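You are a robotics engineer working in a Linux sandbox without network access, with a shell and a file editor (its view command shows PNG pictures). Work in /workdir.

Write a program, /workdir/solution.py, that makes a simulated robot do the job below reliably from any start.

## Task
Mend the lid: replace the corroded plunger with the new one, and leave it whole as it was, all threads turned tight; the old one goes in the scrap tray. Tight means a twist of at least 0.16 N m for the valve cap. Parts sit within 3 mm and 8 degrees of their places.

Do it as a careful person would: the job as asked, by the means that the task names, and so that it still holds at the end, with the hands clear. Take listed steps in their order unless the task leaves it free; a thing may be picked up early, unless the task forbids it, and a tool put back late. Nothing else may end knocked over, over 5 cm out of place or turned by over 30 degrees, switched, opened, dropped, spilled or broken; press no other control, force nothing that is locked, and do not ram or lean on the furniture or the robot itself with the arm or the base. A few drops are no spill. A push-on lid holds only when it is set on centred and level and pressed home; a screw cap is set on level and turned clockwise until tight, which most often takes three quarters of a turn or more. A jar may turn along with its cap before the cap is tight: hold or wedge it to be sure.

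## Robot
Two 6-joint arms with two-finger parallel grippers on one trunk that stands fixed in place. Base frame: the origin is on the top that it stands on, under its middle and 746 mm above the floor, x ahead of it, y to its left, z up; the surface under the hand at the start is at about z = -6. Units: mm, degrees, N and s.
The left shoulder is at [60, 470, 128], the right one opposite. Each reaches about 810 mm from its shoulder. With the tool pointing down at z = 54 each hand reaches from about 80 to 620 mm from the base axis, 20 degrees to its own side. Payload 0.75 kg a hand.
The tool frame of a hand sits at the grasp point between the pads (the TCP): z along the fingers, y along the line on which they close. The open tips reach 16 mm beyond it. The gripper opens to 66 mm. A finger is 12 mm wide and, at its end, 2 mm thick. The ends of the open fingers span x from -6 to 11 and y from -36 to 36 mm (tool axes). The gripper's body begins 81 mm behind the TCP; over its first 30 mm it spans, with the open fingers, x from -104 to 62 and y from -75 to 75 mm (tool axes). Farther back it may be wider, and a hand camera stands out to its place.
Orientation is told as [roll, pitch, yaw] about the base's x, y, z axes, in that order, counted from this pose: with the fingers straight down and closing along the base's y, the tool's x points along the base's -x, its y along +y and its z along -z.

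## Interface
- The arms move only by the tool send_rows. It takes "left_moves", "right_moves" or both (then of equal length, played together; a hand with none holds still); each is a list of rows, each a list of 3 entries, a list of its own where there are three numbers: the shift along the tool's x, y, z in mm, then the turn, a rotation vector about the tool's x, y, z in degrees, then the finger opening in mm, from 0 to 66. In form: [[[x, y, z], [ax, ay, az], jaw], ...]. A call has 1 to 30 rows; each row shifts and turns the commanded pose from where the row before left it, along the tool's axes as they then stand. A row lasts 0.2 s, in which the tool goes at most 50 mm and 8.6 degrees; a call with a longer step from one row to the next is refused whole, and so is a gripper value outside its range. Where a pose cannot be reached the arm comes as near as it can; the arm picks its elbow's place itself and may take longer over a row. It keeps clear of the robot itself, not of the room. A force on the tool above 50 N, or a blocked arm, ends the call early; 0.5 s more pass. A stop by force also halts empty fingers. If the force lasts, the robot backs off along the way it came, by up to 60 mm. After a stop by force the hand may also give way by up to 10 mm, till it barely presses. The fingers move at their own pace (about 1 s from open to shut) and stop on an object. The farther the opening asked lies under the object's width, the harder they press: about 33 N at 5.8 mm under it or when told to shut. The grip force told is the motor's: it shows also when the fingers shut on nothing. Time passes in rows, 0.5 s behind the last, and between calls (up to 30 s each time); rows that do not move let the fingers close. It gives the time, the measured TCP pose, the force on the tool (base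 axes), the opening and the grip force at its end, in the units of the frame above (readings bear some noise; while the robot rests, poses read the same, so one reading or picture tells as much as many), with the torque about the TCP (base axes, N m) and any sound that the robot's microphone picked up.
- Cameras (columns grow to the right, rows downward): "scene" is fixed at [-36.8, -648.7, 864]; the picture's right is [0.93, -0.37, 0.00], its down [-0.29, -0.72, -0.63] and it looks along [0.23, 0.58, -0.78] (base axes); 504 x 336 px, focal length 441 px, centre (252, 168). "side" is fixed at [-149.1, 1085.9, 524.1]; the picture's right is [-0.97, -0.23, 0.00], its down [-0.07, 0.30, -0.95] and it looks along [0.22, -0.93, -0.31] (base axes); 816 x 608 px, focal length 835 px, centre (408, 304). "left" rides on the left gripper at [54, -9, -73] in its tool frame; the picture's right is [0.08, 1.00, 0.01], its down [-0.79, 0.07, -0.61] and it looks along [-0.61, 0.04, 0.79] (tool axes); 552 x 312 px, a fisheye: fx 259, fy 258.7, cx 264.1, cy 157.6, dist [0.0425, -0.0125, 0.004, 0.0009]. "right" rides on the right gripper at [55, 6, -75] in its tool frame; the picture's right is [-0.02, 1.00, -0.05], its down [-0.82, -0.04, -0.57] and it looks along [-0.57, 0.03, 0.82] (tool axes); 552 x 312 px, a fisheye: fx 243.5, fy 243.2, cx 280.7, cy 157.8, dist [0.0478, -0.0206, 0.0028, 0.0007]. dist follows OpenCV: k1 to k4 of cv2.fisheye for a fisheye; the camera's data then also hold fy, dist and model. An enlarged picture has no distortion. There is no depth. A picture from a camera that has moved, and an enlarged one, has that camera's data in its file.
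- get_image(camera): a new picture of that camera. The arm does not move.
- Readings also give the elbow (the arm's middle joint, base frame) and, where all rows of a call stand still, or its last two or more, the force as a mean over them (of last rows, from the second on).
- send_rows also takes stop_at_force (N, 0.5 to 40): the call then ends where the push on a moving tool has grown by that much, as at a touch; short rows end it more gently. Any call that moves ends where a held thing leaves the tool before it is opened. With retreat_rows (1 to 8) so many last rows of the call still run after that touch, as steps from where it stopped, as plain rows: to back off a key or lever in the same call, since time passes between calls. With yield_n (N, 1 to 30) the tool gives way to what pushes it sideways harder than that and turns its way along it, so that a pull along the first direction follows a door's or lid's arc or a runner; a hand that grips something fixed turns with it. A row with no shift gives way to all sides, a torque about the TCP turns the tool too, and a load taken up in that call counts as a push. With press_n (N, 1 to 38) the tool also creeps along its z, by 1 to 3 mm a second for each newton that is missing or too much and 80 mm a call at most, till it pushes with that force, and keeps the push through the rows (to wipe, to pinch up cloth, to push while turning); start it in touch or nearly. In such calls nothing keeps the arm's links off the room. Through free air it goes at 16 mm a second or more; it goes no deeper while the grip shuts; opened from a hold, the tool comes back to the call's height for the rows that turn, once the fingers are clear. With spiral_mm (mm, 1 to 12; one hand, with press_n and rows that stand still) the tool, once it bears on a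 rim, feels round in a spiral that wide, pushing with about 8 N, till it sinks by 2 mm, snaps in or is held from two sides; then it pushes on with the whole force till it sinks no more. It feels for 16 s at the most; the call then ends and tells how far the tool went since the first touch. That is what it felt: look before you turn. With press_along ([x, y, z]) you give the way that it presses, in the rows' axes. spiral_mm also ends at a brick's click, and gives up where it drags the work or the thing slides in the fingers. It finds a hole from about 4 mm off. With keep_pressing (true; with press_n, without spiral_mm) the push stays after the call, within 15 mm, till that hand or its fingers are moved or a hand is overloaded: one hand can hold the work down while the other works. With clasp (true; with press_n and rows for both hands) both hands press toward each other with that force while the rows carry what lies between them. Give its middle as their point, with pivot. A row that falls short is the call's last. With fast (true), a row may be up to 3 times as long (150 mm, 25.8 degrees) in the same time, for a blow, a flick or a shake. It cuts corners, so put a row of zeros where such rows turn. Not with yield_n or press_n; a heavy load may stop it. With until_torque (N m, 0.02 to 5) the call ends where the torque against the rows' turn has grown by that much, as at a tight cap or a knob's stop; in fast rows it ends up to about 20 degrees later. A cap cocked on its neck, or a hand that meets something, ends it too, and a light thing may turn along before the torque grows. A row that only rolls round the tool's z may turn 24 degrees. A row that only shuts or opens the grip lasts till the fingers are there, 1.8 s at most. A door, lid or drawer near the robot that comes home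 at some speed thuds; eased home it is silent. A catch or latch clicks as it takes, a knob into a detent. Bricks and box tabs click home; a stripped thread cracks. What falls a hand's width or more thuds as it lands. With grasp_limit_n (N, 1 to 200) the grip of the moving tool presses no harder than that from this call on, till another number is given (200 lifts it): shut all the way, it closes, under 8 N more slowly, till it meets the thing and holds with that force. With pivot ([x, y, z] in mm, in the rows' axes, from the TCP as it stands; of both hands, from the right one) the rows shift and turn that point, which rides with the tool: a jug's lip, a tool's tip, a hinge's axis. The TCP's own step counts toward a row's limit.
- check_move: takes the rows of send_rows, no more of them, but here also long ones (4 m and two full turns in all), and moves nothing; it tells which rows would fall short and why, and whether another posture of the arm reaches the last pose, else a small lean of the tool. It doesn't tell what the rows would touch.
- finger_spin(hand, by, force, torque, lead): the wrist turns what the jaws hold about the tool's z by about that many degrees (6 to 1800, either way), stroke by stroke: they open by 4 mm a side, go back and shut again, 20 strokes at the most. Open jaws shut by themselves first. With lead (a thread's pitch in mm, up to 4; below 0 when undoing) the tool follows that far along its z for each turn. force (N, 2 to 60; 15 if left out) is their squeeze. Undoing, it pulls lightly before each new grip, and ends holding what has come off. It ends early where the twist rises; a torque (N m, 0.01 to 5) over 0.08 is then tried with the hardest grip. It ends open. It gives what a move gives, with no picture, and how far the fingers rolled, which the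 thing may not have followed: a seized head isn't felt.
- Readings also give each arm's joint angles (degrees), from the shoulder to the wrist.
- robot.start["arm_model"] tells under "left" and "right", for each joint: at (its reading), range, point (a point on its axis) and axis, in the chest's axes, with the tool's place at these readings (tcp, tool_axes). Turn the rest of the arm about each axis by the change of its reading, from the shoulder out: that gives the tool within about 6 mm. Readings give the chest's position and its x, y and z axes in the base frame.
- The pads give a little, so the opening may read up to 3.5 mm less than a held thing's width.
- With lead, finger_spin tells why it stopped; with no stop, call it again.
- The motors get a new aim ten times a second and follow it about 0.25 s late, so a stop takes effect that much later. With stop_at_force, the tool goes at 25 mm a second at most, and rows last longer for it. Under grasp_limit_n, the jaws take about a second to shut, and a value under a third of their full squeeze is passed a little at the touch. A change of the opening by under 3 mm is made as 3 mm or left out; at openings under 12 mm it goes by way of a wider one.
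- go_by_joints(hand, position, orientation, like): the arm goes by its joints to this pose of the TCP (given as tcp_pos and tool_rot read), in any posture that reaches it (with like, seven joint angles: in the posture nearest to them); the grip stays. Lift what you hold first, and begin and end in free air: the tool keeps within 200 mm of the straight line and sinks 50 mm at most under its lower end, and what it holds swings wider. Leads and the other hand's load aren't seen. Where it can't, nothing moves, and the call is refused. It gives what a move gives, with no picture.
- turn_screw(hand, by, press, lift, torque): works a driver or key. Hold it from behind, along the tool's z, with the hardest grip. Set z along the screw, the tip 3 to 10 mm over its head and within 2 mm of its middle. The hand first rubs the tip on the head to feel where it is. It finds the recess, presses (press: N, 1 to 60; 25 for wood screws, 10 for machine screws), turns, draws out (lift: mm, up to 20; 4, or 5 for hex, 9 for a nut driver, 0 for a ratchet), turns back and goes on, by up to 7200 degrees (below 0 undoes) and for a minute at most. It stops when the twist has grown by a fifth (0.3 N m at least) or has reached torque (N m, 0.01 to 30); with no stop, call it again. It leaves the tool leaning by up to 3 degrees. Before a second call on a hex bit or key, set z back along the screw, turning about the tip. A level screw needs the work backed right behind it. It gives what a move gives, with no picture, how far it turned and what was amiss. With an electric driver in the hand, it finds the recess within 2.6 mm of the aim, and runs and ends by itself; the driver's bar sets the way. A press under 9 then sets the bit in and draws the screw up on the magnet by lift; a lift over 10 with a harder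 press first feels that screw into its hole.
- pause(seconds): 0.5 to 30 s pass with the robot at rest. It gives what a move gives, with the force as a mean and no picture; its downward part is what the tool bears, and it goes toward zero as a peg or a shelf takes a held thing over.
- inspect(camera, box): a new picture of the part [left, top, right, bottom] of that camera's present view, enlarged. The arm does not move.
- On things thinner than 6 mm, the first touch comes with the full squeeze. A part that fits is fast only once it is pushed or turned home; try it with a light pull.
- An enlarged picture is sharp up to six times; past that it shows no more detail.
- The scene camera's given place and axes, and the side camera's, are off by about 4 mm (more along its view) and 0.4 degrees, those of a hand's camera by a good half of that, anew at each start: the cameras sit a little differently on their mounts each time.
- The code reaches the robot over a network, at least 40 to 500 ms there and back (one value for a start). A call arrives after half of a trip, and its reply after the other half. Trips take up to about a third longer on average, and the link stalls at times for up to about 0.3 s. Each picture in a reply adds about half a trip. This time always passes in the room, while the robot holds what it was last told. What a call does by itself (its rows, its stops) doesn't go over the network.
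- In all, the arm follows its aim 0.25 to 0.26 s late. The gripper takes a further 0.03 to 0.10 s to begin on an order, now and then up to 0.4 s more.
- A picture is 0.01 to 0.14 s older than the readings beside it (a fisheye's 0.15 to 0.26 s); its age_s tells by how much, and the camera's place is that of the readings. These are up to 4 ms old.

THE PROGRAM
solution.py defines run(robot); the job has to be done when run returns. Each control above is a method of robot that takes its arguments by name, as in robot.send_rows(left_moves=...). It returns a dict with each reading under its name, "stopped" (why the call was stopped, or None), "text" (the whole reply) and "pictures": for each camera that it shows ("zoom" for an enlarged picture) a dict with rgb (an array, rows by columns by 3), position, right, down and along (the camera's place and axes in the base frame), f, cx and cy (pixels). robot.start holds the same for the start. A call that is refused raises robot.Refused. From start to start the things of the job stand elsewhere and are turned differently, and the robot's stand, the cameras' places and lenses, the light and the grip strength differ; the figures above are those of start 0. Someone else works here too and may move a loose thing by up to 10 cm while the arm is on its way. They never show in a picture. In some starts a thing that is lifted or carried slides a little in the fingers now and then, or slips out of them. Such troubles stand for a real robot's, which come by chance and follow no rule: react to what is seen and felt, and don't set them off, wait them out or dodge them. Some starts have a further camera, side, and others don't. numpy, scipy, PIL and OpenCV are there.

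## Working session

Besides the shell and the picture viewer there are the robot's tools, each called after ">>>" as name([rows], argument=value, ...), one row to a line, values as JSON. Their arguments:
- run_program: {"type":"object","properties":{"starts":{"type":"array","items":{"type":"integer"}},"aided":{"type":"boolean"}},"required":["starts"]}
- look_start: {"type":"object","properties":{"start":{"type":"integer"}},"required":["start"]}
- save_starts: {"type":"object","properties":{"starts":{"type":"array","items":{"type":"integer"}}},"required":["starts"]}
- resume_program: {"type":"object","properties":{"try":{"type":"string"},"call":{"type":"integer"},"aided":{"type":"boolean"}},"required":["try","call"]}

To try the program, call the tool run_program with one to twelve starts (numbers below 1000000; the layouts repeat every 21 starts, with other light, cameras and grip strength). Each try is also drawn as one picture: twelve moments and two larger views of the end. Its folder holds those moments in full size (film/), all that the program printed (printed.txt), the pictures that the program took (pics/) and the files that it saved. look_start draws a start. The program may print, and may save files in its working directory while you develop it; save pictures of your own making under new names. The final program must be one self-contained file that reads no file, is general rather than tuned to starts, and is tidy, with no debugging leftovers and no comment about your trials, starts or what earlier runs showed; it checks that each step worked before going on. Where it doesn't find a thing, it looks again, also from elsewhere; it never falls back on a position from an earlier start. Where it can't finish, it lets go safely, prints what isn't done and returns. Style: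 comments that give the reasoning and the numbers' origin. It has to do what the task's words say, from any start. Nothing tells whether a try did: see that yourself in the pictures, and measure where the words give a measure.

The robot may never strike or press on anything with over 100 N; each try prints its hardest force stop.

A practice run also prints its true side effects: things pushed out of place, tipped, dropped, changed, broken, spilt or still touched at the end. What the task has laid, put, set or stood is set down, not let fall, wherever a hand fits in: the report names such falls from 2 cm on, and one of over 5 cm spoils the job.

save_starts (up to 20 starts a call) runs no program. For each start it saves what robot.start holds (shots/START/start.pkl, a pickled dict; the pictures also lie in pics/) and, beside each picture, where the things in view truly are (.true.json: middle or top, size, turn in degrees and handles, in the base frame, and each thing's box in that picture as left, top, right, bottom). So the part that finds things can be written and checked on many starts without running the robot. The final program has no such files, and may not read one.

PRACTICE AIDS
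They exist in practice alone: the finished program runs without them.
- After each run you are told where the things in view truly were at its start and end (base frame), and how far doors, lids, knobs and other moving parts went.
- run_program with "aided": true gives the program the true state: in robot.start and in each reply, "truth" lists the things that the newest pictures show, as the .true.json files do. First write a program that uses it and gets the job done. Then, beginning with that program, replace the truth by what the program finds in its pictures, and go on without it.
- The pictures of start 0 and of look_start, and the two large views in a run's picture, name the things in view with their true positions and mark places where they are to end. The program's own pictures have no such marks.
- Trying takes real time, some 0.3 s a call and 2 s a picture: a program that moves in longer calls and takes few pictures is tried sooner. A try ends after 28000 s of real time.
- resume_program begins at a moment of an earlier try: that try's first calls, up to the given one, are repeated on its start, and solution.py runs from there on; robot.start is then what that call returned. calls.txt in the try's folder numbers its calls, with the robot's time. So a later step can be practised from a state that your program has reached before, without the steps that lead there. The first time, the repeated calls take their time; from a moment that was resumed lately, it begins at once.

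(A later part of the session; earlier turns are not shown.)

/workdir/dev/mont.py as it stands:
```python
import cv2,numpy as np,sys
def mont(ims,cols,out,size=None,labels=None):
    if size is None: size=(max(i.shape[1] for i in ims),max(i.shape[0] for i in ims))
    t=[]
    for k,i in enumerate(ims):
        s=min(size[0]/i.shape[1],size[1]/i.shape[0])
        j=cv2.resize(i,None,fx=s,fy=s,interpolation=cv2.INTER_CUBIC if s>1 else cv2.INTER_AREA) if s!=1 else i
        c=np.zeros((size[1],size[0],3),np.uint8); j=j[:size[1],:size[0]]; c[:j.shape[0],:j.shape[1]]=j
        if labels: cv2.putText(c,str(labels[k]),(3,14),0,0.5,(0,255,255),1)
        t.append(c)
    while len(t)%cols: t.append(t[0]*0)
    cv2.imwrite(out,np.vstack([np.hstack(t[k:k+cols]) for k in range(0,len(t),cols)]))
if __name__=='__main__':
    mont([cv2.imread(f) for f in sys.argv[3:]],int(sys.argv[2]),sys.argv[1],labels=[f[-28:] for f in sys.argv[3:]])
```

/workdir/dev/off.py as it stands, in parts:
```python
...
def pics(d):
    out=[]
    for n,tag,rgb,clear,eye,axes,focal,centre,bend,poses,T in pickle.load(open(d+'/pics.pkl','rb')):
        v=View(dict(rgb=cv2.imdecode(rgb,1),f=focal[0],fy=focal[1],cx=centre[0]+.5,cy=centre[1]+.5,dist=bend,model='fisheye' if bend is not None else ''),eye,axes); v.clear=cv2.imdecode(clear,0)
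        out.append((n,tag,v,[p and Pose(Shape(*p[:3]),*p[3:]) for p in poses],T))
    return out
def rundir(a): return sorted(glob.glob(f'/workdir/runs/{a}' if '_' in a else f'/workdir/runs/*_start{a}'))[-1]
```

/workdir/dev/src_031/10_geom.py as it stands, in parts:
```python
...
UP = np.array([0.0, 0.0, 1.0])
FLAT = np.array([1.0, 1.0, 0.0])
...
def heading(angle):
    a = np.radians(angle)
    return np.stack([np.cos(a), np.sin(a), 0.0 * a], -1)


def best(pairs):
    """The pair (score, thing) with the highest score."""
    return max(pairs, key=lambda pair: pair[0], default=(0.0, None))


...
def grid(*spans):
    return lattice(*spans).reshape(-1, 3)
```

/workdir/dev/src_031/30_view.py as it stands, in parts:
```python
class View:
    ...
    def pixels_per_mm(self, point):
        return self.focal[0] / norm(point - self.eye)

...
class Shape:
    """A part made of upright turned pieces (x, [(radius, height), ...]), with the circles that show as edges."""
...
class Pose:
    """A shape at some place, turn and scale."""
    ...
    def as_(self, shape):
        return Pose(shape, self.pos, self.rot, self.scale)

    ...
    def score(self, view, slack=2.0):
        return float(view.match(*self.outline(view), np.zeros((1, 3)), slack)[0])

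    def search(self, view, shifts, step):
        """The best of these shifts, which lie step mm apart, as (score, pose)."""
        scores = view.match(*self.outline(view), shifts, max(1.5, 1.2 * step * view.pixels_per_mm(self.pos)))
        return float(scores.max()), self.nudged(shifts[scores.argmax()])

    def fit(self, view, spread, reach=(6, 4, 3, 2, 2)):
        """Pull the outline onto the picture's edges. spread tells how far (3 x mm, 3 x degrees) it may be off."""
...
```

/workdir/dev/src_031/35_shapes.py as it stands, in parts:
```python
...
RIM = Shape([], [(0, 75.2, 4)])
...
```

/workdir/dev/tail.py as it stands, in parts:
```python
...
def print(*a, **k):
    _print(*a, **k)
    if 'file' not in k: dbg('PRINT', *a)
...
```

```bash
cd /workdir && cat src/45_find.py dev/tail.py dev/ed.py
```

```text
def peaks(scores, places, apart, count):
    """Indices of the best places, no two of them nearer than apart."""
    scores, found = scores.copy(), []
    while len(found) < count and scores.max() > 0:
        found.append(scores.argmax())
        scores[norm(places - places[found[-1]]) < apart] = 0
    return found


def rims(view, scale):
    """Places on the table where the picture shows a circle like the lid's rim, the likeliest first."""
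    shifts = grid((HALF[0], 4), (HALF[1], 4), (0, 1))
    poses = [Pose(RIM, MIDDLE, np.eye(3), scale * ratio) for ratio in (0.9, 0.95, 1.0, 1.05, 1.1)]
    slack = np.maximum(2.0, 5 * view.pixels_per_mm(MIDDLE + shifts))[:, None]
    scores = np.array([view.match(*(part[::3] for part in pose.outline(view)), shifts, slack) for pose in poses])
    found = [poses[scores[:, i].argmax()].nudged(shifts[i]) for i in peaks(scores.max(0), shifts, 50, 3)]
    return [pose.slid(view.eye, scale / pose.scale) for pose in found]


def fittings(lid):
    """The lid without its rim and boss: the edges that tell how it is turned."""
    return lid.as_(Shape(lid.shape.pieces, [ring for ring in lid.shape.rings if ring[0]], lid.shape.lines))


def turned_to_fit(view, lid):
    """The lid turned about its axis till its fittings lie best on the picture's edges."""
    turned = [lid.nudged(0, yaw * lid.rot[:, 2]) for yaw in range(0, 360, 3)]
    return max(turned, key=lambda pose: fittings(pose).score(view, 2.5 * view.pixels_per_mm(lid.pos)))


def blobs(view, part, middle, half):
    """Points within half (x, y) of middle where a patch of the part's size and tint stands out."""
    points = middle + lattice((half[0], 2), (half[1], 2), (0, 1))
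    tones, seen = view.tones(points)
    if seen.sum() < 100:
        return []
    tint = tones @ part.tint
    tint = np.clip(128 + 100 * np.where(seen, tint - np.median(tint[seen]), 0), 0, 255).astype(np.uint8)
    excess = np.clip((tint.astype(np.float32) - cv2.medianBlur(tint, 4 * int(part.radius) + 1)) / 100, 0, 0.4)
    small, large = (cv2.GaussianBlur(excess, (0, 0), k * part.radius) for k in (0.35, 1.2))
    scores, points = (seen * (small - 1.3 * large - 0.02)).ravel(), points.reshape(-1, 3)
    return points[peaks(scores, points, 25, 4)]


def tinted(view, pose, tint):
    """How well the pose's silhouette, and not its surroundings, has the tint: up to 1."""
    pixels = view.project(pose.hull())
    middle, ways = (pixels.min(0) + pixels.max(0)) / 2, heading(np.arange(0, 360, 10.0))[:, :2]
    with np.errstate(divide="ignore"):
        edge = (((pixels - middle) @ ways.T).max(0) / np.maximum(ways @ ways.T, 0.0)).min(1)[:, None] * ways
    rows, columns, seen = view.cells(middle + np.array([0.3, 0.5, 0.65, 0.8, 1.3, 1.5, 1.9, 2.2])[:, None, None] * edge)
    if seen[:4].mean() < 0.7 or not seen[6:].any():
        return 0.0
    green = np.median(view.tone[rows[:4], columns[:4]] @ VERDIGRIS) > 0.22   # brass has up to 0.11, verdigris from 0.33
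    if green != (tint == VERDIGRIS).all():
        return 0.0
    tones = view.tone[rows, columns] @ tint
    share = np.clip((tones - np.median(tones[6:][seen[6:]])) / 0.1 - 0.4, 0, 1) * seen
    light = view.rgb[rows, columns].max(-1)
    glare = light > np.clip(1.8 * np.median(light[6:][seen[6:]]), 170, 240)   # a highlight has no colour: it counts half
    return float(np.maximum(share, 0.5 * glare)[:4].mean() - np.maximum(share, 0.5 * glare)[4:6].mean())


def likeness(view, pose, part):
    """How well both the edges (to 0.6 mm) and the colour bear out that the part is at this pose: up to 1."""
    return pose.score(view, max(1.6, 0.64 * view.pixels_per_mm(pose.pos))) * tinted(view, pose, part.tint)


def sight(view, part, scale, middle, half):
    """What may be the part, on its foot, head or side on the level of middle, as a list of (score, pose)."""
    centre = UP * part.height / 2 * scale
    ways = [(np.eye(3), centre[2]), (turn([180, 0, 0]), centre[2])]
    ways += [(turn(yaw * UP) @ turn([0, 90, 0]), part.radius * scale) for yaw in range(0, 360, 15)]
    step, sightings = part.radius / 6, []
    for point in blobs(view, part, middle + centre, half):
        poses = [Pose(part.shape, view.on_level(view.project(point), middle[2] + up) - rot @ centre, rot, scale)
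                 for rot, up in ways]
        found = [pose.search(view, grid((7 * step, step), (7 * step, step), (0, 1)), step) for pose in poses]
        fine, fitted = max(1.0, 0.4 * view.pixels_per_mm(point)), []
        for _, pose in found[:2] + sorted(found[2:], key=lambda pair: -pair[0])[:3]:
            pose = pose.search(view, grid((1.5 * step, step / 4), (1.5 * step, step / 4), (0, 1)), step / 4)[1]
            pose = pose.fit(view, [3, 3, 0.5, 0, 0, 10], fine * np.array([3, 2, 1.5]))
            fitted.append((likeness(view, pose, part), pose))
        sightings.append(best(fitted))
    return sightings


def either_way(view, pose):
    """A fallen part fitted finely, as it is and end for end, since its two ends look much alike."""
    middle, fine, fitted = pose.middle(), max(1.0, 0.4 * view.pixels_per_mm(pose.pos)), []
    shifts = grid((3, 0.6), (3, 0.6), (15, 2.5)) @ [*view.axes.T[:2], unit(middle - view.eye)]
    for flip, yaw in product((0, 180), (0, -5, 5, -10, 10)):
        tried = pose.nudged(0, flip * pose.rot[:, 0], middle).nudged(0, yaw * UP, middle)
        tried = tried.search(view, shifts, 0.5)[1].fit(view, [3, 3, 3, 2, 2, 10], fine * np.array([3, 2, 1.5, 1]))
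        fitted.append((tried.score(view, 1.2 * fine), tried))
    return best(fitted)[1]


def tray_in(view, level, lid):
    """The middle of the red tray, as far as the picture shows it, or None."""
    points = MIDDLE * FLAT + (level + 12) * UP + lattice((HALF[0], 3), (HALF[1], 3), (0, 1))   # at half its height
    view.hide(lid.hull())   # it mirrors the tray, and its brass looks reddish
    tones, seen = view.tones(points)
    red = seen & (tones @ RED > 0.37)   # log(red / green) is up to 0.2 on a brown table, and from 0.5 on the tray
    mask = cv2.morphologyEx(red.astype(np.uint8), cv2.MORPH_OPEN, np.ones((2, 2)))
    for contour in sorted(cv2.findContours(mask, cv2.RETR_EXTERNAL, cv2.CHAIN_APPROX_NONE)[0], key=len, reverse=True):
        inside = cv2.fillConvexPoly(np.zeros_like(mask), cv2.convexHull(contour), 1) > 0
        if 3000 < 9 * inside.sum() < 20000:   # it covers about 11000 square mm
            return points[inside].mean(0) - 12 * UP
    return None


def distance_to(mask):
    return cv2.distanceTransform((~mask).astype(np.uint8), cv2.DIST_L2, 5)


class Table:
    """A map of where the table is bare, and of the room that this leaves for a hand."""

    CELL = 3.0

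    def __init__(self):
        self.points = MIDDLE * FLAT + lattice((HALF[0] + 60, self.CELL), (HALF[1] + 60, self.CELL), (0, 1))
        self.bare = np.zeros(self.points.shape[:2], bool)
        self.to_thing = self.to_bare = self.to_tall = np.zeros(self.bare.shape)

    def see(self, view, level, without=None):
        """Take in a picture: bare table has the table's colour and no edges. A close picture of a part
        overrules what was known, and that part (without) does not count as being in the way."""
        points = self.points + level * UP
        rows, columns, seen = view.cells(view.project(points))
        seen &= unit(view.eye - points)[..., 2] > 0.5   # a flatter view would look in under the leaflet
        inner = seen & (abs(points - MIDDLE)[..., :2] < (150, 340)).all(-1)
        sample = seen & self.bare if (seen & self.bare).sum() > 200 else inner
        if not sample.any():
            return
        off = cv2.medianBlur(view.tone, 3)[rows, columns]
        off -= np.median(off[sample], 0)
        edge = cv2.dilate(np.hypot(*view.gradient[:2]), np.ones((2, 2)))[rows, columns]
        light = off.mean(-1)
        bare = (np.ptp(off, axis=-1) < 0.2) & (-0.7 < light) & (light < 0.45) & (edge < 0.03 + 2 * np.median(edge[sample]))
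        if without is None:
            self.bare |= bare & seen
        else:
            view.hide(without.hull(), 0.04)
            bare |= ~view.tones(points)[1]
            self.bare = np.where(seen & (norm(points - without.pos) < 90), bare, self.bare | bare & seen)
        self.bare = cv2.medianBlur(self.bare.astype(np.uint8), 3) > 0
        patches = cv2.connectedComponents(self.bare.astype(np.uint8))[1]
        table = self.bare & np.isin(patches, patches[self.points[..., 0] < 230])   # islands far out are grey drawings
        self.to_thing, self.to_bare = distance_to(~table) * self.CELL, distance_to(table) * self.CELL
        # What is 50 broad and lies round the work is taken to be tall: the leaflet, the pot, the arms' feet.
        # Parts of them are as grey as the table, so gaps of up to 120 are closed first.
        beyond = np.maximum(self.points[..., 0] - 320, abs(self.points[..., 1]) - 410)
        wide_open = distance_to(~table & (beyond > -40)) * self.CELL > 60
        self.to_tall = distance_to((beyond > 0) & (distance_to(wide_open) * self.CELL > 60 + 25)) * self.CELL - 25

    def at(self, points):
        """The map's indices for these points."""
        cells = np.rint((points - self.points[0, 0])[..., :2] / self.CELL).astype(int)
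        return tuple(np.clip(cells, 0, np.array(self.bare.shape) - 1).T)




import pickle as _pk, os as _os, traceback as _tb, time as _time
np.set_printoptions(precision=1, suppress=True, linewidth=220)
_G = {}
class Spy:
    def __init__(s, r):
        s.r = r; s.start = r.start; s.Refused = r.Refused; s.truth = {}; s.n = 0; s.t = 0; s.np = 0; s.fresh = False; s.log = []
        s._t(r.start)
    def _t(s, o):
        for t in o.get('truth', []) or []: s.truth[t['name']] = t
    def __getattr__(s, n):
        f = getattr(s.r, n)
        def g(**k):
            o = f(**k); s.n += 1; s._t(o); s.t = o.get('time', s.t); s.np += bool(o.get('pictures'))
            s.log.append((n, k, {a: b for a, b in o.items() if a != 'pictures'}))
            x = [l for l in o['text'].split('\n') if not l.startswith(('left_', 'right_', 'chest', 'time', 'left joints', 'right joints'))] if n == 'send_rows' else []
            if x: dbg('!!', ' / '.join(x)[:220])
            return o
        return g
def dbg(*a, pic=None, truth=False, quiet=False):
    s = _G['spy']; f = _G['f']
    t = ''
    if truth and s.truth:
        T = {k: '%s%s y%d t%d' % (k, np.array(s.truth[n]['centre']).astype(int).tolist(), s.truth[n]['yaw'], s.truth[n]['tilt']) for k, n in (('L', 'aluminium cooker lid'), ('C', 'valve cap'), ('O', 'corroded plunger'), ('N', 'new plunger'), ('T', 'scrap tray')) if n in s.truth}
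        t = ' '.join(v.replace(', ', ',') for k, v in T.items() if _G.get(k) != v); _G.update(T); t = t and '  T: ' + t
    if not quiet: print(s.n, '%.0fs' % s.t, *[round(float(x), 2) if isinstance(x, (float, np.floating)) else x for x in a], t, file=f); f.flush()
    if pic:
        v = pic[0]
        _G['pics'].append((s.n, a[0], cv2.imencode('.png', v.rgb)[1], cv2.imencode('.png', v.clear)[1], v.eye, v.axes, v.focal, v.centre, v.bend,
                           [p and (p.shape.pieces, p.shape.rings, p.shape.lines, p.pos, p.rot, p.scale) for p in pic[1:]], dict(s.truth)))
_run = run
_ph = Job.hold_lid
def _hl(self):
    try: return _ph(self)
    finally: _G.setdefault('maps', []).append((self.table.bare.copy(), self.table.to_tall.copy(), dict(_G['spy'].truth))); _pk.dump(_G['maps'], open('maps.pkl', 'wb'))
Job.hold_lid = _hl
_print = print
def print(*a, **k):
    _print(*a, **k)
    if 'file' not in k: dbg('PRINT', *a)
def run(robot):
    s = _G['spy'] = Spy(robot); _G['f'] = open('dbg.txt', 'w'); _G['pics'] = []; t = _time.process_time()
    _pk.dump({k: v for k, v in robot.start.items()}, open('start.pkl', 'wb'))
    try: _run(s)
    except Exception: print(_tb.format_exc()[-900:])
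    finally:
        dbg('END', s.np, 'pics, cpu', round(_time.process_time() - t), truth=True)
        _pk.dump(_G['pics'], open('pics.pkl', 'wb')); _pk.dump(s.log, open('calls.pkl', 'wb'))
class Ed:
    def __init__(s,f): s.f='/workdir/src/'+f; s.s=open(s.f).read()
    def rep(s,a,b,n=1):
        assert s.s.count(a)>=1 and (n==0 or s.s.count(a)==n),(s.s.count(a),a); s.s=s.s.replace(a,b); return s
    def cut(s,a,b,new):
        i=s.s.index(a); j=s.s.index(b,i+1); s.s=s.s[:i]+new+s.s[j:]; return s
    def __enter__(s): return s
    def __exit__(s,t,*a):
        if t is None: open(s.f,'w').write(s.s)
```

```bash
cd /workdir && cp -r src dev/src_033 && cat runs/033_start42/dbg.txt | cut -c1-200 | head -30; echo ------; grep -n "PRINT\|lift\|slide\|hold\|==" runs/033_start72/dbg.txt | cut -c1-200; cat dev/show.py dev/off.py dev/sum.py
```

```text
13 17s lid_from 0.84 0.69 [166.7 -97.3 -58.5] 1.0 
14 17s tray [  49.9 -192.1   -6. ] 
24 17s find new plunger 0.51 [ 37.8 123.9  -6. ] [0.67] 
28 32s lid_from 0.83 0.56 [176.8 -58.   -0.1] 0.94 
32 38s lid_from 0.87 0.62 [168.5 -57.9  -2.3] 0.94 
33 38s eye [ 2.8 -1.7 -4.6] 0.92 
33 38s trued left [ 2.9  0.8 -1.4] 140.56 [163.9 -59.7  -6.5]   T: L[164,-56,12] y-86 t0 C[167,-90,33] y-86 t0 O[167,-90,31] y-86 t0 N[41,125,6] y-52 t0 T[50,-191,5] y-105 t0
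33 38s == valve cap on the valve -> on the table 
40 52s lid_from 0.96 0.23 [-54.9 100.7 -47.1] 0.94 
44 58s lid_from 0.77 0.0 [156.2 -49.   -5.3] 0.94 
45 58s lid_from 0.51 0.25 [-67.6   4.4  -7. ] 0.94 
46 58s lid_from 0.16 0.15 [413.7  47.4 -11.4] 0.94 
51 69s lid_from 0.84 0.73 [159.8 -57.6  -4.8] 0.94 
55 76s lid_from 0.92 0.88 [160.8 -50.6  -2.6] 0.94 
56 76s eye [-1.6 -3.7  1.3] 0.94 
56 76s trued right [-7.7 16.6 53.5] 65.22 [137.  -79.7 100.5] 
56 76s PRINT Trying again: there is no room for both hands at the lid 
58 90s == valve cap on the valve -> on the table 
58 90s PRINT Trying again: there is no room for both hands at the lid 
60 101s == valve cap on the valve -> on the table 
60 101s PRINT Trying again: there is no room for both hands at the lid 
62 111s == valve cap on the valve -> on the table 
62 111s PRINT Trying again: there is no room for both hands at the lid 
64 121s == valve cap on the valve -> on the table 
64 121s PRINT Trying again: there is no room for both hands at the lid 
66 132s == valve cap on the valve -> on the table 
66 132s PRINT Trying again: there is no room for both hands at the lid 
68 142s == valve cap on the valve -> on the table 
68 142s PRINT Trying again: there is no room for both hands at the lid 
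70 153s == valve cap on the valve -> on the table 
------
8:33 37s == valve cap on the valve -> on the table 
13:48 76s slide [-53. -53.  -0.] 
18:61 100s hold right (np.float64(-150.0), np.float64(150.0)) 225 (np.float64(-195.47172711033778), -28.0, 28.0) 
20:76 127s holding [-1.9  1.3  3.4] [1.3 0.9 5.5]   T: C[100,95,41] y-73 t0
21:83 139s PRINT Trying again: the lid is not where it was 
25:106 184s == valve cap on the valve -> on the table 
26:106 184s hold right (np.float64(-150.0), np.float64(150.0)) 225 (np.float64(-194.6928032204704), -28.0, 28.0) 
28:126 224s holding [-1.1 -0.5  3.5] [-2.7  0.   8. ] 
65:189 350s PRINT Trying again: stopped in row 8 (right hand): the held thing left the tool; the commanded pose is now the measured one 
66:204 384s == valve cap on the valve -> on the table 
67:204 384s hold right (np.float64(-50.0), np.float64(150.0)) 225 (np.float64(-234.56114892168304), -28.0, -28.0) 
69:221 417s holding [-0.6 -0.3  3.5] [-0.5  3.3 15.7]   T: C[115,101,46] y-31 t0
71:230 432s PRINT Trying again: the lid is not where it was 
74:251 473s PRINT Not done: the right arm does not reach [117. 102.  85.]. 
75:255 485s PRINT the valve cap is on the valve; the corroded plunger is on the valve; the new plunger is on the table; the cap has not been tightened. 
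# show.py start:sel[,sel] ...   sel = tag or call number
exec(open('/workdir/dev/off.py').read())
I=[];L=[]
for a in sys.argv[1:]:
    k,sel=a.split(':'); sel=sel.split(',')
    for n,tag,v,P,T in pics(rundir(k)):
        if tag in sel or str(n) in sel or sel==['']: I.append(draw(v,*([] if 'raw' in sel else P))); L.append(f'{k} {n} {tag}')
c=min(len(I),int(np.ceil((len(I)*2)**.5))); w=min(480,1600//c); mont(I,c,'/workdir/dev/a.png',size=(w,w),labels=L); print(len(I))
import sys,pickle,glob,os; sys.path.insert(0,'/workdir/dev')
from mont import mont
for f in sorted(glob.glob('/workdir/src/*.py')): exec(compile(open(f).read(),f,'exec'))
from scipy.optimize import least_squares
np.set_printoptions(precision=2,suppress=True,linewidth=220)
def loadlog(d):
    L=[l[:3] for l in pickle.load(open(d+'/log.pkl','rb'))]
    for n,k,o in L:
        for p in (o.get('pictures') or {}).values():
            if p['rgb'].ndim<3: p['rgb']=cv2.imdecode(p['rgb'],1)
    return L
def draw(v,*poses,mask=False):
    im=v.rgb[:,:,::-1].copy()
    if mask: im[v.clear==0]=im[v.clear==0]//2+np.array([60,0,0],np.uint8)
    for p,c in zip(poses,[(0,255,0),(255,0,255),(0,255,255),(255,255,0)]*9):
        if p is None: continue
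        for u in v.project(p if isinstance(p,np.ndarray) else p.outline(v)[0]):
            if abs(u).max()<1e4: cv2.circle(im,tuple(np.round(u*4).astype(int).tolist()),3,c,-1,cv2.LINE_AA,2)
    return im
def rd(o,h): return np.array(o[h+'_tcp_pos']),Rotation.from_euler('xyz',o[h+'_tool_rot'],degrees=True).as_matrix()@TOOL_DOWN
class Fake:
    def __init__(s,st): s.start=st
def dataset(d):
    """views of a logged run: list of dict(cam,kind,view,truth,hand state)"""
    L=loadlog(d); f=Fake(L[0][2]); H={h:Hand(f,h) for h in('left','right')}; T={t['name']:t for t in L[0][2].get('truth') or []}; out=[]
    for h in H:
        for n,k,o in L[::-1]:
            if n=='inspect' and k['camera']==h:
                sn=H[h].snap; H[h].snap=lambda *a,o=o:o['pictures']['zoom']; H[h].find_eye(); H[h].snap=sn; break
    for i,(n,k,o) in enumerate(L[1:],1):
        T={**T,**{t['name']:t for t in o.get('truth') or []}}
        for h in H:
            if h+'_tcp_pos' in o: H[h].note(o)
        if n in('get_image','inspect'):
            c=k['camera']; p=o['pictures'][c if n=='get_image' else 'zoom']
            out.append(dict(i=i,cam=c,zoom=n=='inspect',pic=p,v=H[c].view_of(p) if c in H else View(p),T=T,w=H[c].width if c in H else 0,q=H[c].q if c in H else 0))
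    return H,out

RUNS=[1,2,3,4,5,6,7,8,9,10,12,17]
import time
def dbg(*a,**k): pass
def pics(d):
    out=[]
    for n,tag,rgb,clear,eye,axes,focal,centre,bend,poses,T in pickle.load(open(d+'/pics.pkl','rb')):
        v=View(dict(rgb=cv2.imdecode(rgb,1),f=focal[0],fy=focal[1],cx=centre[0]+.5,cy=centre[1]+.5,dist=bend,model='fisheye' if bend is not None else ''),eye,axes); v.clear=cv2.imdecode(clear,0)
        out.append((n,tag,v,[p and Pose(Shape(*p[:3]),*p[3:]) for p in poses],T))
    return out
def rundir(a): return sorted(glob.glob(f'/workdir/runs/{a}' if '_' in a else f'/workdir/runs/*_start{a}'))[-1]
# sum.py run : outcome from the logged truth
import sys,pickle,glob,numpy as np,re
for d in sorted(glob.glob(f'/workdir/runs/{sys.argv[1]}*')):
    t=open(d+'/dbg.txt').read()
    print(d.split('/')[-1],'follow',t.count(' follow '),'lifts',t.count(' lift '),'strokes',t.count(' stroke '),'turns',t.count(' turn '),'!!',t.count('!!'),'settle',t.count(' settle '),'downs',t.count(' down '),[re.sub(r'.*felt (\S+) \[.*?((?:[^,]*,){0,4}[^,]*)\].*',r'\1|\2',l.split('  T:')[0]) for l in t.split('\n') if ' felt ' in l])
```

```bash
cd /workdir && cat runs/033_start72/dbg.txt | cut -c1-220 | sed -n 8,80p; python dev/show.py 033_start72:83,230,180,185,187,188
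```

```text
33 37s == valve cap on the valve -> on the table 
40 52s lid_from 0.89 0.71 [159.5 176.2  -3.3] 1.06 
44 58s lid_from 0.89 0.75 [147.7 179.6  -5.2] 1.06 
45 58s eye [ 2.1  1.4 -4.1] 0.93 
45 58s trued right [ 3.2  0.  -4.2] 160.39 [135.1 182.8  -9.2] 
48 76s slide [-53. -53.  -0.] 
51 81s lid 0.62 0.78 valve [144.5 148.2  39.3] yaw -67.2 rise -0.7 
51 81s round [ 4.  -4.2 28.3] 
57 90s grip 28.1 29.22 [-0.3  0.3 34.3] [-0. -0. -1.] 
61 100s lid 0.69 0.84 valve [98.1 98.9 38.7] yaw -71.8 rise -0.7   T: L[88,132,18] y-73 t0 C[99,95,41] y-73 t0 O[100,95,39] y-75 t0
61 100s hold right (np.float64(-150.0), np.float64(150.0)) 225 (np.float64(-195.47172711033778), -28.0, 28.0) 
66 112s lid 0.76 0.77 valve [104.9 103.3  35.5] yaw -71.7 rise -0.7 
76 127s holding [-1.9  1.3  3.4] [1.3 0.9 5.5]   T: C[100,95,41] y-73 t0
83 139s PRINT Trying again: the lid is not where it was 
103 178s lid_from 0.91 0.66 [ 91.5 133.5  -7.4] 1.07 
106 184s lid 0.89 0.22 valve [102.   96.8  34.4] yaw -73.6 rise 0.0   T: L[89,132,18] y-73 t0
106 184s lid 0.89 0.72 valve [102.2  96.5  33.6] yaw -73.5 rise 1.4 
106 184s == valve cap on the valve -> on the table 
106 184s hold right (np.float64(-150.0), np.float64(150.0)) 225 (np.float64(-194.6928032204704), -28.0, 28.0) 
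115 208s lid 0.8 0.79 valve [105.2 103.   35.9] yaw -71.7 rise -0.7 
126 224s holding [-1.1 -0.5  3.5] [-2.7  0.   8. ] 
133 236s lid 0.44 0.63 valve [101.8  96.1  34.7] yaw -73.8 rise 0.0 
133 236s round [-0.5  0.1 23.6] 
141 247s press 10.0 [-1.4  0.  17.4] [ 0.2 -0.3  0.2] 
142 248s grip 28.9 29.42 [-0.  -0.4 30.6] [ 0.  0. -1.] 
143 250s break -0.32 [-0.7  8.6  0.1] 
144 256s stroke 300.0 -0.12 28.7   T: L[89,131,18] y-74 t0 C[99,93,42] y-132 t0 O[100,93,39] y-76 t0
147 261s lid 0.59 0.67 valve [100.9  94.9  35.1] yaw -74.4 rise 0.0 
147 261s round [ 0.6 -0.1 -1.7] 
148 264s press 10.0 [-0.5 -0.2 14.9] [ 0.3 -0.3  1.1] 
149 265s grip 28.1 29.41 [-0.  -0.1 32.5] [ 0.  0. -1.] 
150 267s break -0.11 [ 0.5 -4.8  0.6] 
151 273s stroke 600.0 -0.08 28.1   T: L[89,130,18] y-75 t0 C[99,93,44] y165 t0 O[99,93,39] y-76 t0
154 278s lid 0.53 0.69 valve [100.6  93.9  34.9] yaw -75.0 rise 1.4 
154 278s round [-0.2 -0.8 -1.7] 
155 280s press 10.0 [-0.6 -0.8 15.2] [ 0.6 -0.9  1.2] 
156 282s grip 29.1 29.44 [ 0.1 -0.3 32.6] [ 0. -0. -1.] 
157 284s break -0.1 [-1.3  1.6 -0.1] 
158 290s stroke 900.0 -0.1 29.1   T: C[99,92,45] y102 t0
161 295s lid 0.55 0.7 valve [100.7  93.5  34.7] yaw -75.2 rise 2.8   T: C[99,92,45] y103 t0
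161 295s round [-0.7 -1.  -1.2] 
162 297s press 5.0 [-1.5  2.  13.3] [ 1.  -1.3  1.1] 
163 299s grip 29.2 29.41 [-1.8 -0.3 32. ] [ 0.  0. -1.] 
164 301s break -0.14 [-0.9  8.4  1.9] 
165 306s stroke 1200.0 -0.09 29.2   T: C[99,92,46] y42 t1 O[100,92,39] y-76 t0
168 312s lid 0.56 0.65 valve [101.3  93.4  34.9] yaw -74.7 rise 3.5   T: C[99,92,46] y43 t0
168 312s round [-0.7 -1.1 -0.2] 
169 315s press 5.0 [-0.8 -0.4 10.8] [ 0.8 -1.7  1.2] 
170 316s grip 28.1 29.41 [-1.5 -0.5 33.7] [ 0. -0. -1.] 
171 318s break -0.07 [-0.6  6.8  0.6] 
172 324s stroke 1500.0 -0.08 28.1   T: C[100,92,47] y-18 t2 O[100,93,39] y-76 t0
178 333s lid 0.59 0.7 valve [101.8  93.7  34. ] yaw -74.9 rise 3.5   T: L[90,130,18] y-75 t0 C[100,92,46] y-16 t0 O[100,92,39] y-76 t0
178 333s round [ 0.3 -0.8  5.5] 
186 344s press 5.0 [-0.8 -0.9  9.8] [ 1.3 -1.1  0.4] 
187 346s grip 29.1 29.45 [ 0.  -0.1 33.6] [ 0. -0. -1.] 
188 348s break -0.46 [-1.3  2.2  0.8] 
189 350s !! stopped in row 8 (right hand): the held thing left the tool; the commanded pose is now the measured one 
189 350s PRINT Trying again: stopped in row 8 (right hand): the held thing left the tool; the commanded pose is now the measured one 
204 384s == valve cap on the valve -> on the table 
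204 384s hold right (np.float64(-50.0), np.float64(150.0)) 225 (np.float64(-234.56114892168304), -28.0, -28.0) 
209 400s lid 0.79 0.54 valve [118.8 111.3  36.8] yaw -63.1 rise 2.8   T: L[99,137,18] y-67 t0 C[114,102,46] y-32 t0 O[115,102,39] y-69 t0
221 417s holding [-0.6 -0.3  3.5] [-0.5  3.3 15.7]   T: C[115,101,46] y-31 t0
228 429s lid 0.64 0.67 valve [116.2 102.1  34.1] yaw -66.6 rise 4.2   T: L[99,136,18] y-66 t0 O[115,101,39] y-69 t0
230 432s PRINT Trying again: the lid is not where it was 
250 473s lid_from 0.27 0.1 [-64.8 355.9 -27.2] 1.07 
251 473s lid_from 0.91 0.63 [102.1 137.5  -7.9] 1.07 
251 473s PRINT Not done: the right arm does not reach [117. 102.  85.]. 
255 485s PRINT the valve cap is on the valve; the corroded plunger is on the valve; the new plunger is on the table; the cap has not been tightened. 
255 485s END 44 pics, cpu 34 
2
```

View /workdir/dev/a.png

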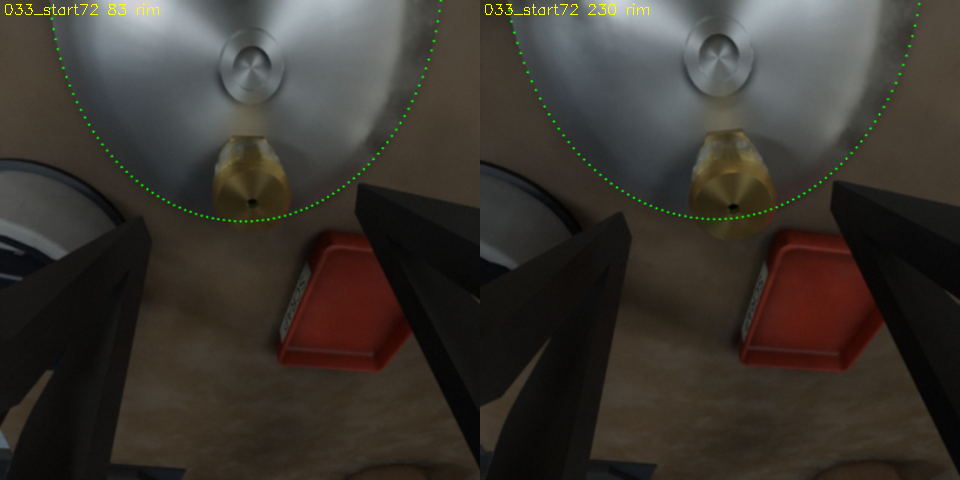

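```bash
cd /workdir && cat dev/k9.py; python dev/k9.py 033_start72 169-192 | cut -c1-230
```

```text
import pickle,sys,numpy as np
L=pickle.load(open(f'runs/{sys.argv[1]}/calls.pkl','rb')); lo,hi=map(int,sys.argv[2].split('-')); T={}
for i,(n,k,o) in enumerate(L,1):
    for t in o.get('truth') or []: T[t['name']]=t
    if lo<=i<=hi and n=='send_rows':
        h='left' if 'left_moves' in k else 'right'; m=k[h+'_moves']; C=T['valve cap']; Ld=T['aluminium cooker lid']
        print(i,h[0],np.sum([r[0] for r in m],0).round(1).tolist(),round(sum(r[1][2] for r in m)),'|',o['right_tcp_pos'],'F',np.round(o['right_contact_force']).astype(int).tolist(),o['right_gripper_width'],'| L',o['left_tcp_pos'],np.round(o['left_contact_force']).astype(int).tolist(),'| C',np.int_(C['centre']).tolist(),'lid',int(Ld['yaw']),Ld['tilt'])
169 l [-0.0, -0.0, -0.0] 0 | [102.7, 95.8, 57.2] F [0, 7, 1] 55.3 | L [37.3, 173.0, 24.7] [-1, 0, 11] | C [99, 92, 46] lid -75 0
170 r [0.0, 0.0, 0.0] 0 | [101.2, 94.7, 56.9] F [0, 12, 2] 28.1 | L [37.3, 173.0, 24.7] [-1, 0, 11] | C [100, 93, 46] lid -75 0
171 r [0.0, 0.0, 0.0] -15 | [101.0, 94.7, 57.3] F [-1, 7, 1] 28.1 | L [37.3, 173.0, 24.7] [-2, 0, 10] | C [100, 93, 46] lid -75 0
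172 r [0.0, 0.0, 0.0] -285 | [102.3, 94.5, 57.6] F [-1, -6, 1] 28.1 | L [37.4, 173.0, 24.7] [-2, 1, 10] | C [100, 92, 47] lid -75 0
173 r [-1.6, -0.2, -8.7] 0 | [102.3, 93.7, 63.1] F [-1, -12, -5] 28.1 | L [37.5, 173.0, 24.7] [-2, -2, 11] | C [100, 91, 52] lid -75 0
175 r [0.9, 2.7, 8.3] 0 | [102.6, 94.0, 62.8] F [0, -3, 0] 28.1 | L [37.5, 173.0, 24.7] [0, -1, 9] | C [100, 92, 52] lid -75 0
176 r [0.0, 0.0, 0.0] 0 | [103.2, 94.9, 62.3] F [0, 10, 2] 46.1 | L [37.5, 173.0, 24.7] [-2, -1, 10] | C [100, 92, 46] lid -75 0
177 r [0.0, 0.0, 0.0] 300 | [103.4, 93.9, 62.0] F [-1, 0, 0] 55.1 | L [37.5, 173.0, 24.7] [-1, -2, 10] | C [100, 92, 46] lid -75 0
179 r [3.8, -3.6, -14.4] -1 | [103.4, 93.0, 70.6] F [0, -13, -3] 55.1 | L [37.5, 173.0, 24.7] [-1, 0, 9] | C [100, 92, 46] lid -75 0
180 r [0.9, -0.7, 3.5] 0 | [102.2, 93.9, 70.8] F [0, -11, -1] 55.1 | L [37.5, 173.0, 24.7] [-1, 0, 11] | C [100, 92, 46] lid -75 0
181 r [0.0, -0.2, 3.5] 0 | [102.3, 95.9, 70.9] F [1, -6, 1] 55.1 | L [37.5, 173.0, 24.7] [-2, 0, 10] | C [100, 92, 46] lid -75 0
182 r [-3.8, 4.4, 1.6] 0 | [102.4, 94.8, 64.8] F [0, 12, 2] 55.1 | L [37.5, 173.0, 24.7] [-2, 0, 10] | C [100, 92, 46] lid -75 0
183 r [-0.7, -0.2, 2.5] 0 | [102.3, 94.0, 61.7] F [-1, 9, 1] 55.1 | L [37.6, 173.0, 24.7] [-1, -1, 10] | C [100, 92, 46] lid -75 0
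184 r [-0.2, 0.0, 3.4] 0 | [102.4, 94.6, 60.5] F [-1, 9, 2] 55.1 | L [37.6, 173.0, 24.7] [-2, 0, 11] | C [100, 92, 46] lid -75 0
185 r [-0.5, -0.2, 2.7] 0 | [102.7, 93.7, 55.6] F [0, 12, 1] 55.1 | L [37.6, 173.0, 24.7] [-1, -1, 10] | C [100, 92, 46] lid -75 0
186 l [-0.0, -0.0, -0.0] 0 | [102.7, 93.7, 55.6] F [-1, 12, 1] 55.1 | L [37.6, 173.0, 24.7] [-1, -1, 10] | C [100, 92, 46] lid -75 0
187 r [0.0, 0.0, 0.0] 0 | [102.0, 93.6, 55.8] F [-1, 5, -1] 29.1 | L [37.6, 173.0, 24.7] [-1, 0, 10] | C [100, 92, 46] lid -75 0
188 r [0.0, 0.0, 0.0] -15 | [101.6, 94.1, 55.6] F [-1, 2, 1] 28.1 | L [37.6, 173.0, 24.7] [-1, -1, 9] | C [100, 92, 46] lid -75 0
189 r [0.0, 0.0, 0.0] -285 | [95.9, 91.0, 55.3] F [-2, -14, -2] 0.0 | L [39.0, 174.4, 23.3] [1, 0, -2] | C [114, 102, 46] lid -67 0
190 r [0.0, 0.0, 0.0] 0 | [96.2, 91.3, 55.3] F [0, -3, 0] 18.0 | L [39.0, 174.5, 23.2] [1, 0, -1] | C [114, 102, 46] lid -67 0
191 r [-1.3, 0.3, -50.1] 93 | [96.5, 91.9, 108.0] F [0, -19, -4] 18.0 | L [39.1, 174.6, 23.2] [0, 0, -1] | C [114, 102, 46] lid -67 0
192 r [-118.6, -53.9, -18.3] -1 | [117.7, -34.6, 117.4] F [1, 12, 0] 18.0 | L [39.1, 174.6, 23.2] [0, 1, -1] | C [114, 102, 46] lid -67 0
```

```bash
cd /workdir && cat dev/m6.py dev/m8.py dev/maps.py; python dev/maps.py 033_start72
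```

```text
exec(open('/workdir/dev/off.py').read())
def job_of(run,k=-1):
    d=rundir(run); st=pickle.load(open(d+'/start.pkl','rb')); j=Job(Fake(st))
    bare,tall,T=pickle.load(open(d+'/maps.pkl','rb'))[k]; L=T['aluminium cooker lid']; lev=L['foot_top_z'][0]
    j.lid=Pose(LID,[*L['centre'][:2],lev],turn(L['yaw']*UP),L['size'][0]/150.4)
    for h in j.hands: h.level=lev
    t=j.table; t.bare=bare; patches = cv2.connectedComponents(bare.astype(np.uint8))[1]
    table = bare & np.isin(patches, patches[t.points[..., 0] < 230])
    t.to_thing,t.to_bare,t.to_tall=distance_to(~table)*3,distance_to(table)*3,tall
    j.tray=np.array([*(T.get('scrap tray') or {'centre':[0,0]})['centre'][:2],lev])
    return j,T
if __name__=='__main__':
    j,T=job_of('032_start29'); part=j.new; h=j.hands[1]
    rot=turn(-93*UP)@turn([0,90,0]); pose=Pose(PLUNGER,[13.7,-50.4,1.2],rot,1.02)
    for yaw in -93+np.arange(0,360,90):
        for lean in (0,-20,25,-40,50):
            pos=part.tcp_for(pose,yaw,lean); print(yaw,lean,pos,round(j.crowding(part,pos,yaw,lean)),h.serves(pos,yaw,lean),round(h.roll(pos,yaw)))
    j,T=job_of('032_start30'); self=j
    cap, rolls = self.valve(self.cap.home + self.cap.height), np.arange(-150.0, 151.0, 10.0)
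    shut, opened = hand_balls(0.0), hand_balls(self.cap.opening)
    turner,holder=j.hands
    balls = np.array([opened[:, :3] @ tool_axes(turner.azimuth(cap) - roll, 0.0).T for roll in rolls])
    swept = np.array([stop + balls for stop in (cap, turner.over(cap), turner.before(cap, 50.0))])
    for angle,tilt in product((60,75,90,100,120,240,260,270,285,300),Job.TILTS+((-40.,0.),(45.,0.),(30.,30.),(30.,-30.))):
        B=[]
        for roll in rolls:
            attitude = (holder.azimuth(self.lid.pos) - roll, *tilt)
            pos, axes = self.press_point(angle, attitude), tool_axes(*attitude)
            cramp = self.crowding(None, pos, *attitude)
            gaps = (norm(swept[..., None, :] - pos - shut[:, :3] @ axes.T) - shut[:, 3]).min(3) - opened[:, 3]
            ends = np.flatnonzero(np.diff(np.r_[0, gaps.min((0, 2)) > 20, 0])).reshape(-1, 2) - [0, 1]
            for f,l in rolls[ends]:
                if l-f>=30 and holder.serves(pos,*attitude): B.append((round(cramp),int(l-f),int(roll),round(float(axes[1,2]),2)))
        if B: print(angle,tilt,sorted(B)[:3])
__name__='x'
exec(open('/workdir/dev/m6.py').read())
for d in sorted(glob.glob('runs/032_start*'))+['runs/028_start9']:
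    if not os.path.exists(d+'/maps.pkl'): continue
    j,T=job_of(d[5:],0); L=T['aluminium cooker lid']; t=time.time()
    p=j.plan_hold(40); sh=None
    if p is None:
        try: sh=j.better_place(); j.lid=j.lid.nudged(sh); p=j.plan_hold(40)
        except Trouble as e: sh=e
    f=lambda p:p and (p[0].hand,np.array(p[1]),p[3],round(p[2].roll(j.lid.pos,p[4][0])),p[4][1:],round(j.crowding(None,j.press_point(*p[3:]),*p[4]),1))
    if p: j.failed.append(tool_axes(*p[4]))
    print(d[5:],L['centre'][:2],L['yaw'],sh,f(p),f(j.plan_hold(40)),round(time.time()-t,1))
exec(open('/workdir/dev/off.py').read())
I=[];Ls=[];tb=Table(); C=3.
def px(p): c=(p-tb.points[0,0])[:2]/3; return (int(c[1]),int(c[0]))
def mapim(bare,tall,T):
    im=np.stack([bare*120+(tall<0)*0,bare*120,bare*120+(tall<0)*120],-1).astype(np.uint8)
    for L in T.values():
        if 'centre' not in L: continue
        c=np.array(L['centre'],float); s=np.array(L['size'])/2; R=turn(L['yaw']*UP)
        q=[c+R@(s*[a,b_,0]) for a,b_ in((1,1),(1,-1),(-1,-1),(-1,1))]
        cv2.polylines(im,[np.array([px(p) for p in q])],True,(255,255,0),1)
    return im[::-1,::-1].copy()
if __name__=='__main__':
  for a in sys.argv[1:]:
    d=rundir(a); I.append(mapim(*pickle.load(open(d+'/maps.pkl','rb'))[0])); Ls.append(a)
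    I.append(cv2.imread(glob.glob(d+'/film/11*')[0])); Ls.append('')
  mont(I,2,'/workdir/dev/a.png',size=(700,440),labels=Ls)
```

```bash
cd /workdir && cat > dev/n1.py <<'EOF'
exec(open('/workdir/dev/off.py').read())
ROUND=Shape([], [(0, 75.2, 4),(0, 11, 25), (0, 6.9, 25)])
ROUND1=Shape([], [(0, 75.2, 4),(0, 6.9, 25)])
rng=np.random.default_rng(0)
def wr(view,pos,scale,shape):
    found=[]
    for z in pos[2]+np.array([0,6,-6,12,-12]):
        if best(found)[0]<0.7:
            rim=Pose(shape,pos*FLAT+z*UP,np.eye(3),scale)
            rim=rim.search(view, grid((36, 2), (36, 2), (0, 1)), 2.0)[1].fit(view,[3,3,3,.3,.3,0],(8,6,4,3,2))
            found.append((rim.score(view),rim))
    return best(found)
for d in sorted(glob.glob('runs/033_start*')+glob.glob('runs/032_start*')):
    R=[p for p in pics(d) if p[1]=='rim']
    if not R: continue
    S=np.array([[P[0].as_(s).score(v) for s in (RIM,ROUND,ROUND1)] for n,t,v,P,T in R])
    F=[]
    for i in rng.choice(len(R),3):
        n,t,v,P,T=R[i]; pos=P[0].pos+rng.uniform(70,100)*heading(rng.uniform(0,360))
        F.append([wr(v,pos,P[0].scale,s)[0] for s in (RIM,ROUND,ROUND1)])
    i=S[:,0].argmin(); n,t,v,P,T=R[i]
    print(d[5:],len(R),'min',S.min(0),'med',np.median(S,0),'false',np.max(F,0),'refit',np.array([wr(v,P[0].pos+[5,5,3],P[0].scale,s)[0] for s in (RIM,ROUND,ROUND1)]))
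EOF
python dev/n1.py
```

```text
032_start22 33 min [0.74 0.46 0.54] med [0.9  0.78 0.84] false [0.16 0.19 0.12] refit [0.73 0.77 0.76]
032_start23 28 min [0.75 0.54 0.65] med [0.86 0.67 0.73] false [0.23 0.25 0.18] refit [0.76 0.65 0.74]
032_start24 31 min [0.74 0.53 0.6 ] med [0.88 0.73 0.79] false [0.14 0.22 0.18] refit [0.74 0.72 0.72]
032_start25 32 min [0.58 0.47 0.53] med [0.89 0.75 0.82] false [0.24 0.15 0.19] refit [0.58 0.71 0.62]
032_start26 30 min [0.73 0.64 0.69] med [0.9  0.81 0.85] false [0.15 0.16 0.16] refit [0.74 0.64 0.69]
032_start29 21 min [0.59 0.42 0.5 ] med [0.7  0.5  0.59] false [0.29 0.15 0.19] refit [0.59 0.65 0.62]
032_start33 29 min [0.61 0.5  0.61] med [0.85 0.62 0.73] false [0.25 0.14 0.18] refit [0.64 0.6  0.73]
032_start34 25 min [0.53 0.43 0.48] med [0.88 0.7  0.79] false [0.16 0.11 0.15] refit [0.53 0.5  0.52]
032_start35 23 min [0.7  0.48 0.57] med [0.86 0.71 0.77] false [0.28 0.27 0.22] refit [0.67 0.68 0.67]
032_start36 21 min [0.74 0.57 0.68] med [0.9  0.71 0.8 ] false [0.14 0.12 0.15] refit [0.74 0.71 0.72]
032_start37 34 min [0.71 0.56 0.63] med [0.85 0.74 0.79] false [0.15 0.12 0.15] refit [0.74 0.6  0.66]
033_start29 24 min [0.49 0.43 0.47] med [0.81 0.58 0.7 ] false [0.15 0.19 0.21] refit [0.49 0.61 0.54]
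033_start30 36 min [0.71 0.47 0.55] med [0.83 0.62 0.71] false [0.16 0.17 0.16] refit [0.75 0.64 0.7 ]
033_start33 28 min [0.7  0.5  0.59] med [0.84 0.62 0.75] false [0.21 0.15 0.17] refit [0.71 0.64 0.78]
033_start38 33 min [0.67 0.52 0.62] med [0.72 0.61 0.68] false [0.16 0.11 0.15] refit [0.69 0.63 0.7 ]
033_start43 35 min [0.73 0.58 0.67] med [0.89 0.72 0.8 ] false [0.25 0.24 0.25] refit [0.73 0.66 0.71]
033_start50 24 min [0.59 0.5  0.51] med [0.84 0.65 0.75] false [0.2  0.41 0.33] refit [0.57 0.62 0.63]
033_start51 25 min [0.62 0.43 0.5 ] med [0.7  0.57 0.64] false [0.16 0.12 0.12] refit [0.62 0.67 0.65]
033_start54 29 min [0.68 0.51 0.62] med [0.85 0.65 0.76] false [0.17 0.16 0.16] refit [0.7  0.65 0.75]
033_start72 16 min [0.36 0.17 0.23] med [0.59 0.45 0.47] false [0.16 0.17 0.18] refit [0.36 0.46 0.42]
```

```bash
cd /workdir && cat > dev/n2.py <<'EOF'
exec(open('/workdir/dev/off.py').read())
R=[p for p in pics(rundir('033_start72')) if p[1]=='rim' and p[0] in (83,174,230)]
I=[];L=[]
for n,t,v,P,T in R:
    dx,dy,grain=v.gradient; g=100/grain
    print(n,grain,v.rgb.shape,v.pixels_per_mm(P[0].pos),P[0].score(v),P[0].score(v,3))
    I.append(np.clip(v.rgb[:,:,::-1]*2.,0,255).astype(np.uint8)); L.append(str(n))
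    for lo,hi in((250,500),(180,350)):
        e=cv2.Canny((dx*g).astype(np.int16),(dy*g).astype(np.int16),lo,hi,L2gradient=True)
        I.append(cv2.cvtColor(e,8)); L.append(f'{lo} {hi}')
mont(I,3,'dev/a.png',size=(420,420),labels=L)
EOF
python dev/n2.py
```

```text
83 0.010897194966673851 (552, 552, 3) 2.137719698921062 0.3583442424905711 0.3699920917379445
174 0.012633765116333961 (552, 552, 3) 1.8203451592240099 0.36650702532599955 0.39065246021046357
230 0.010942482389509678 (552, 552, 3) 2.222452251129695 0.36290864383473115 0.3798486148609835
```

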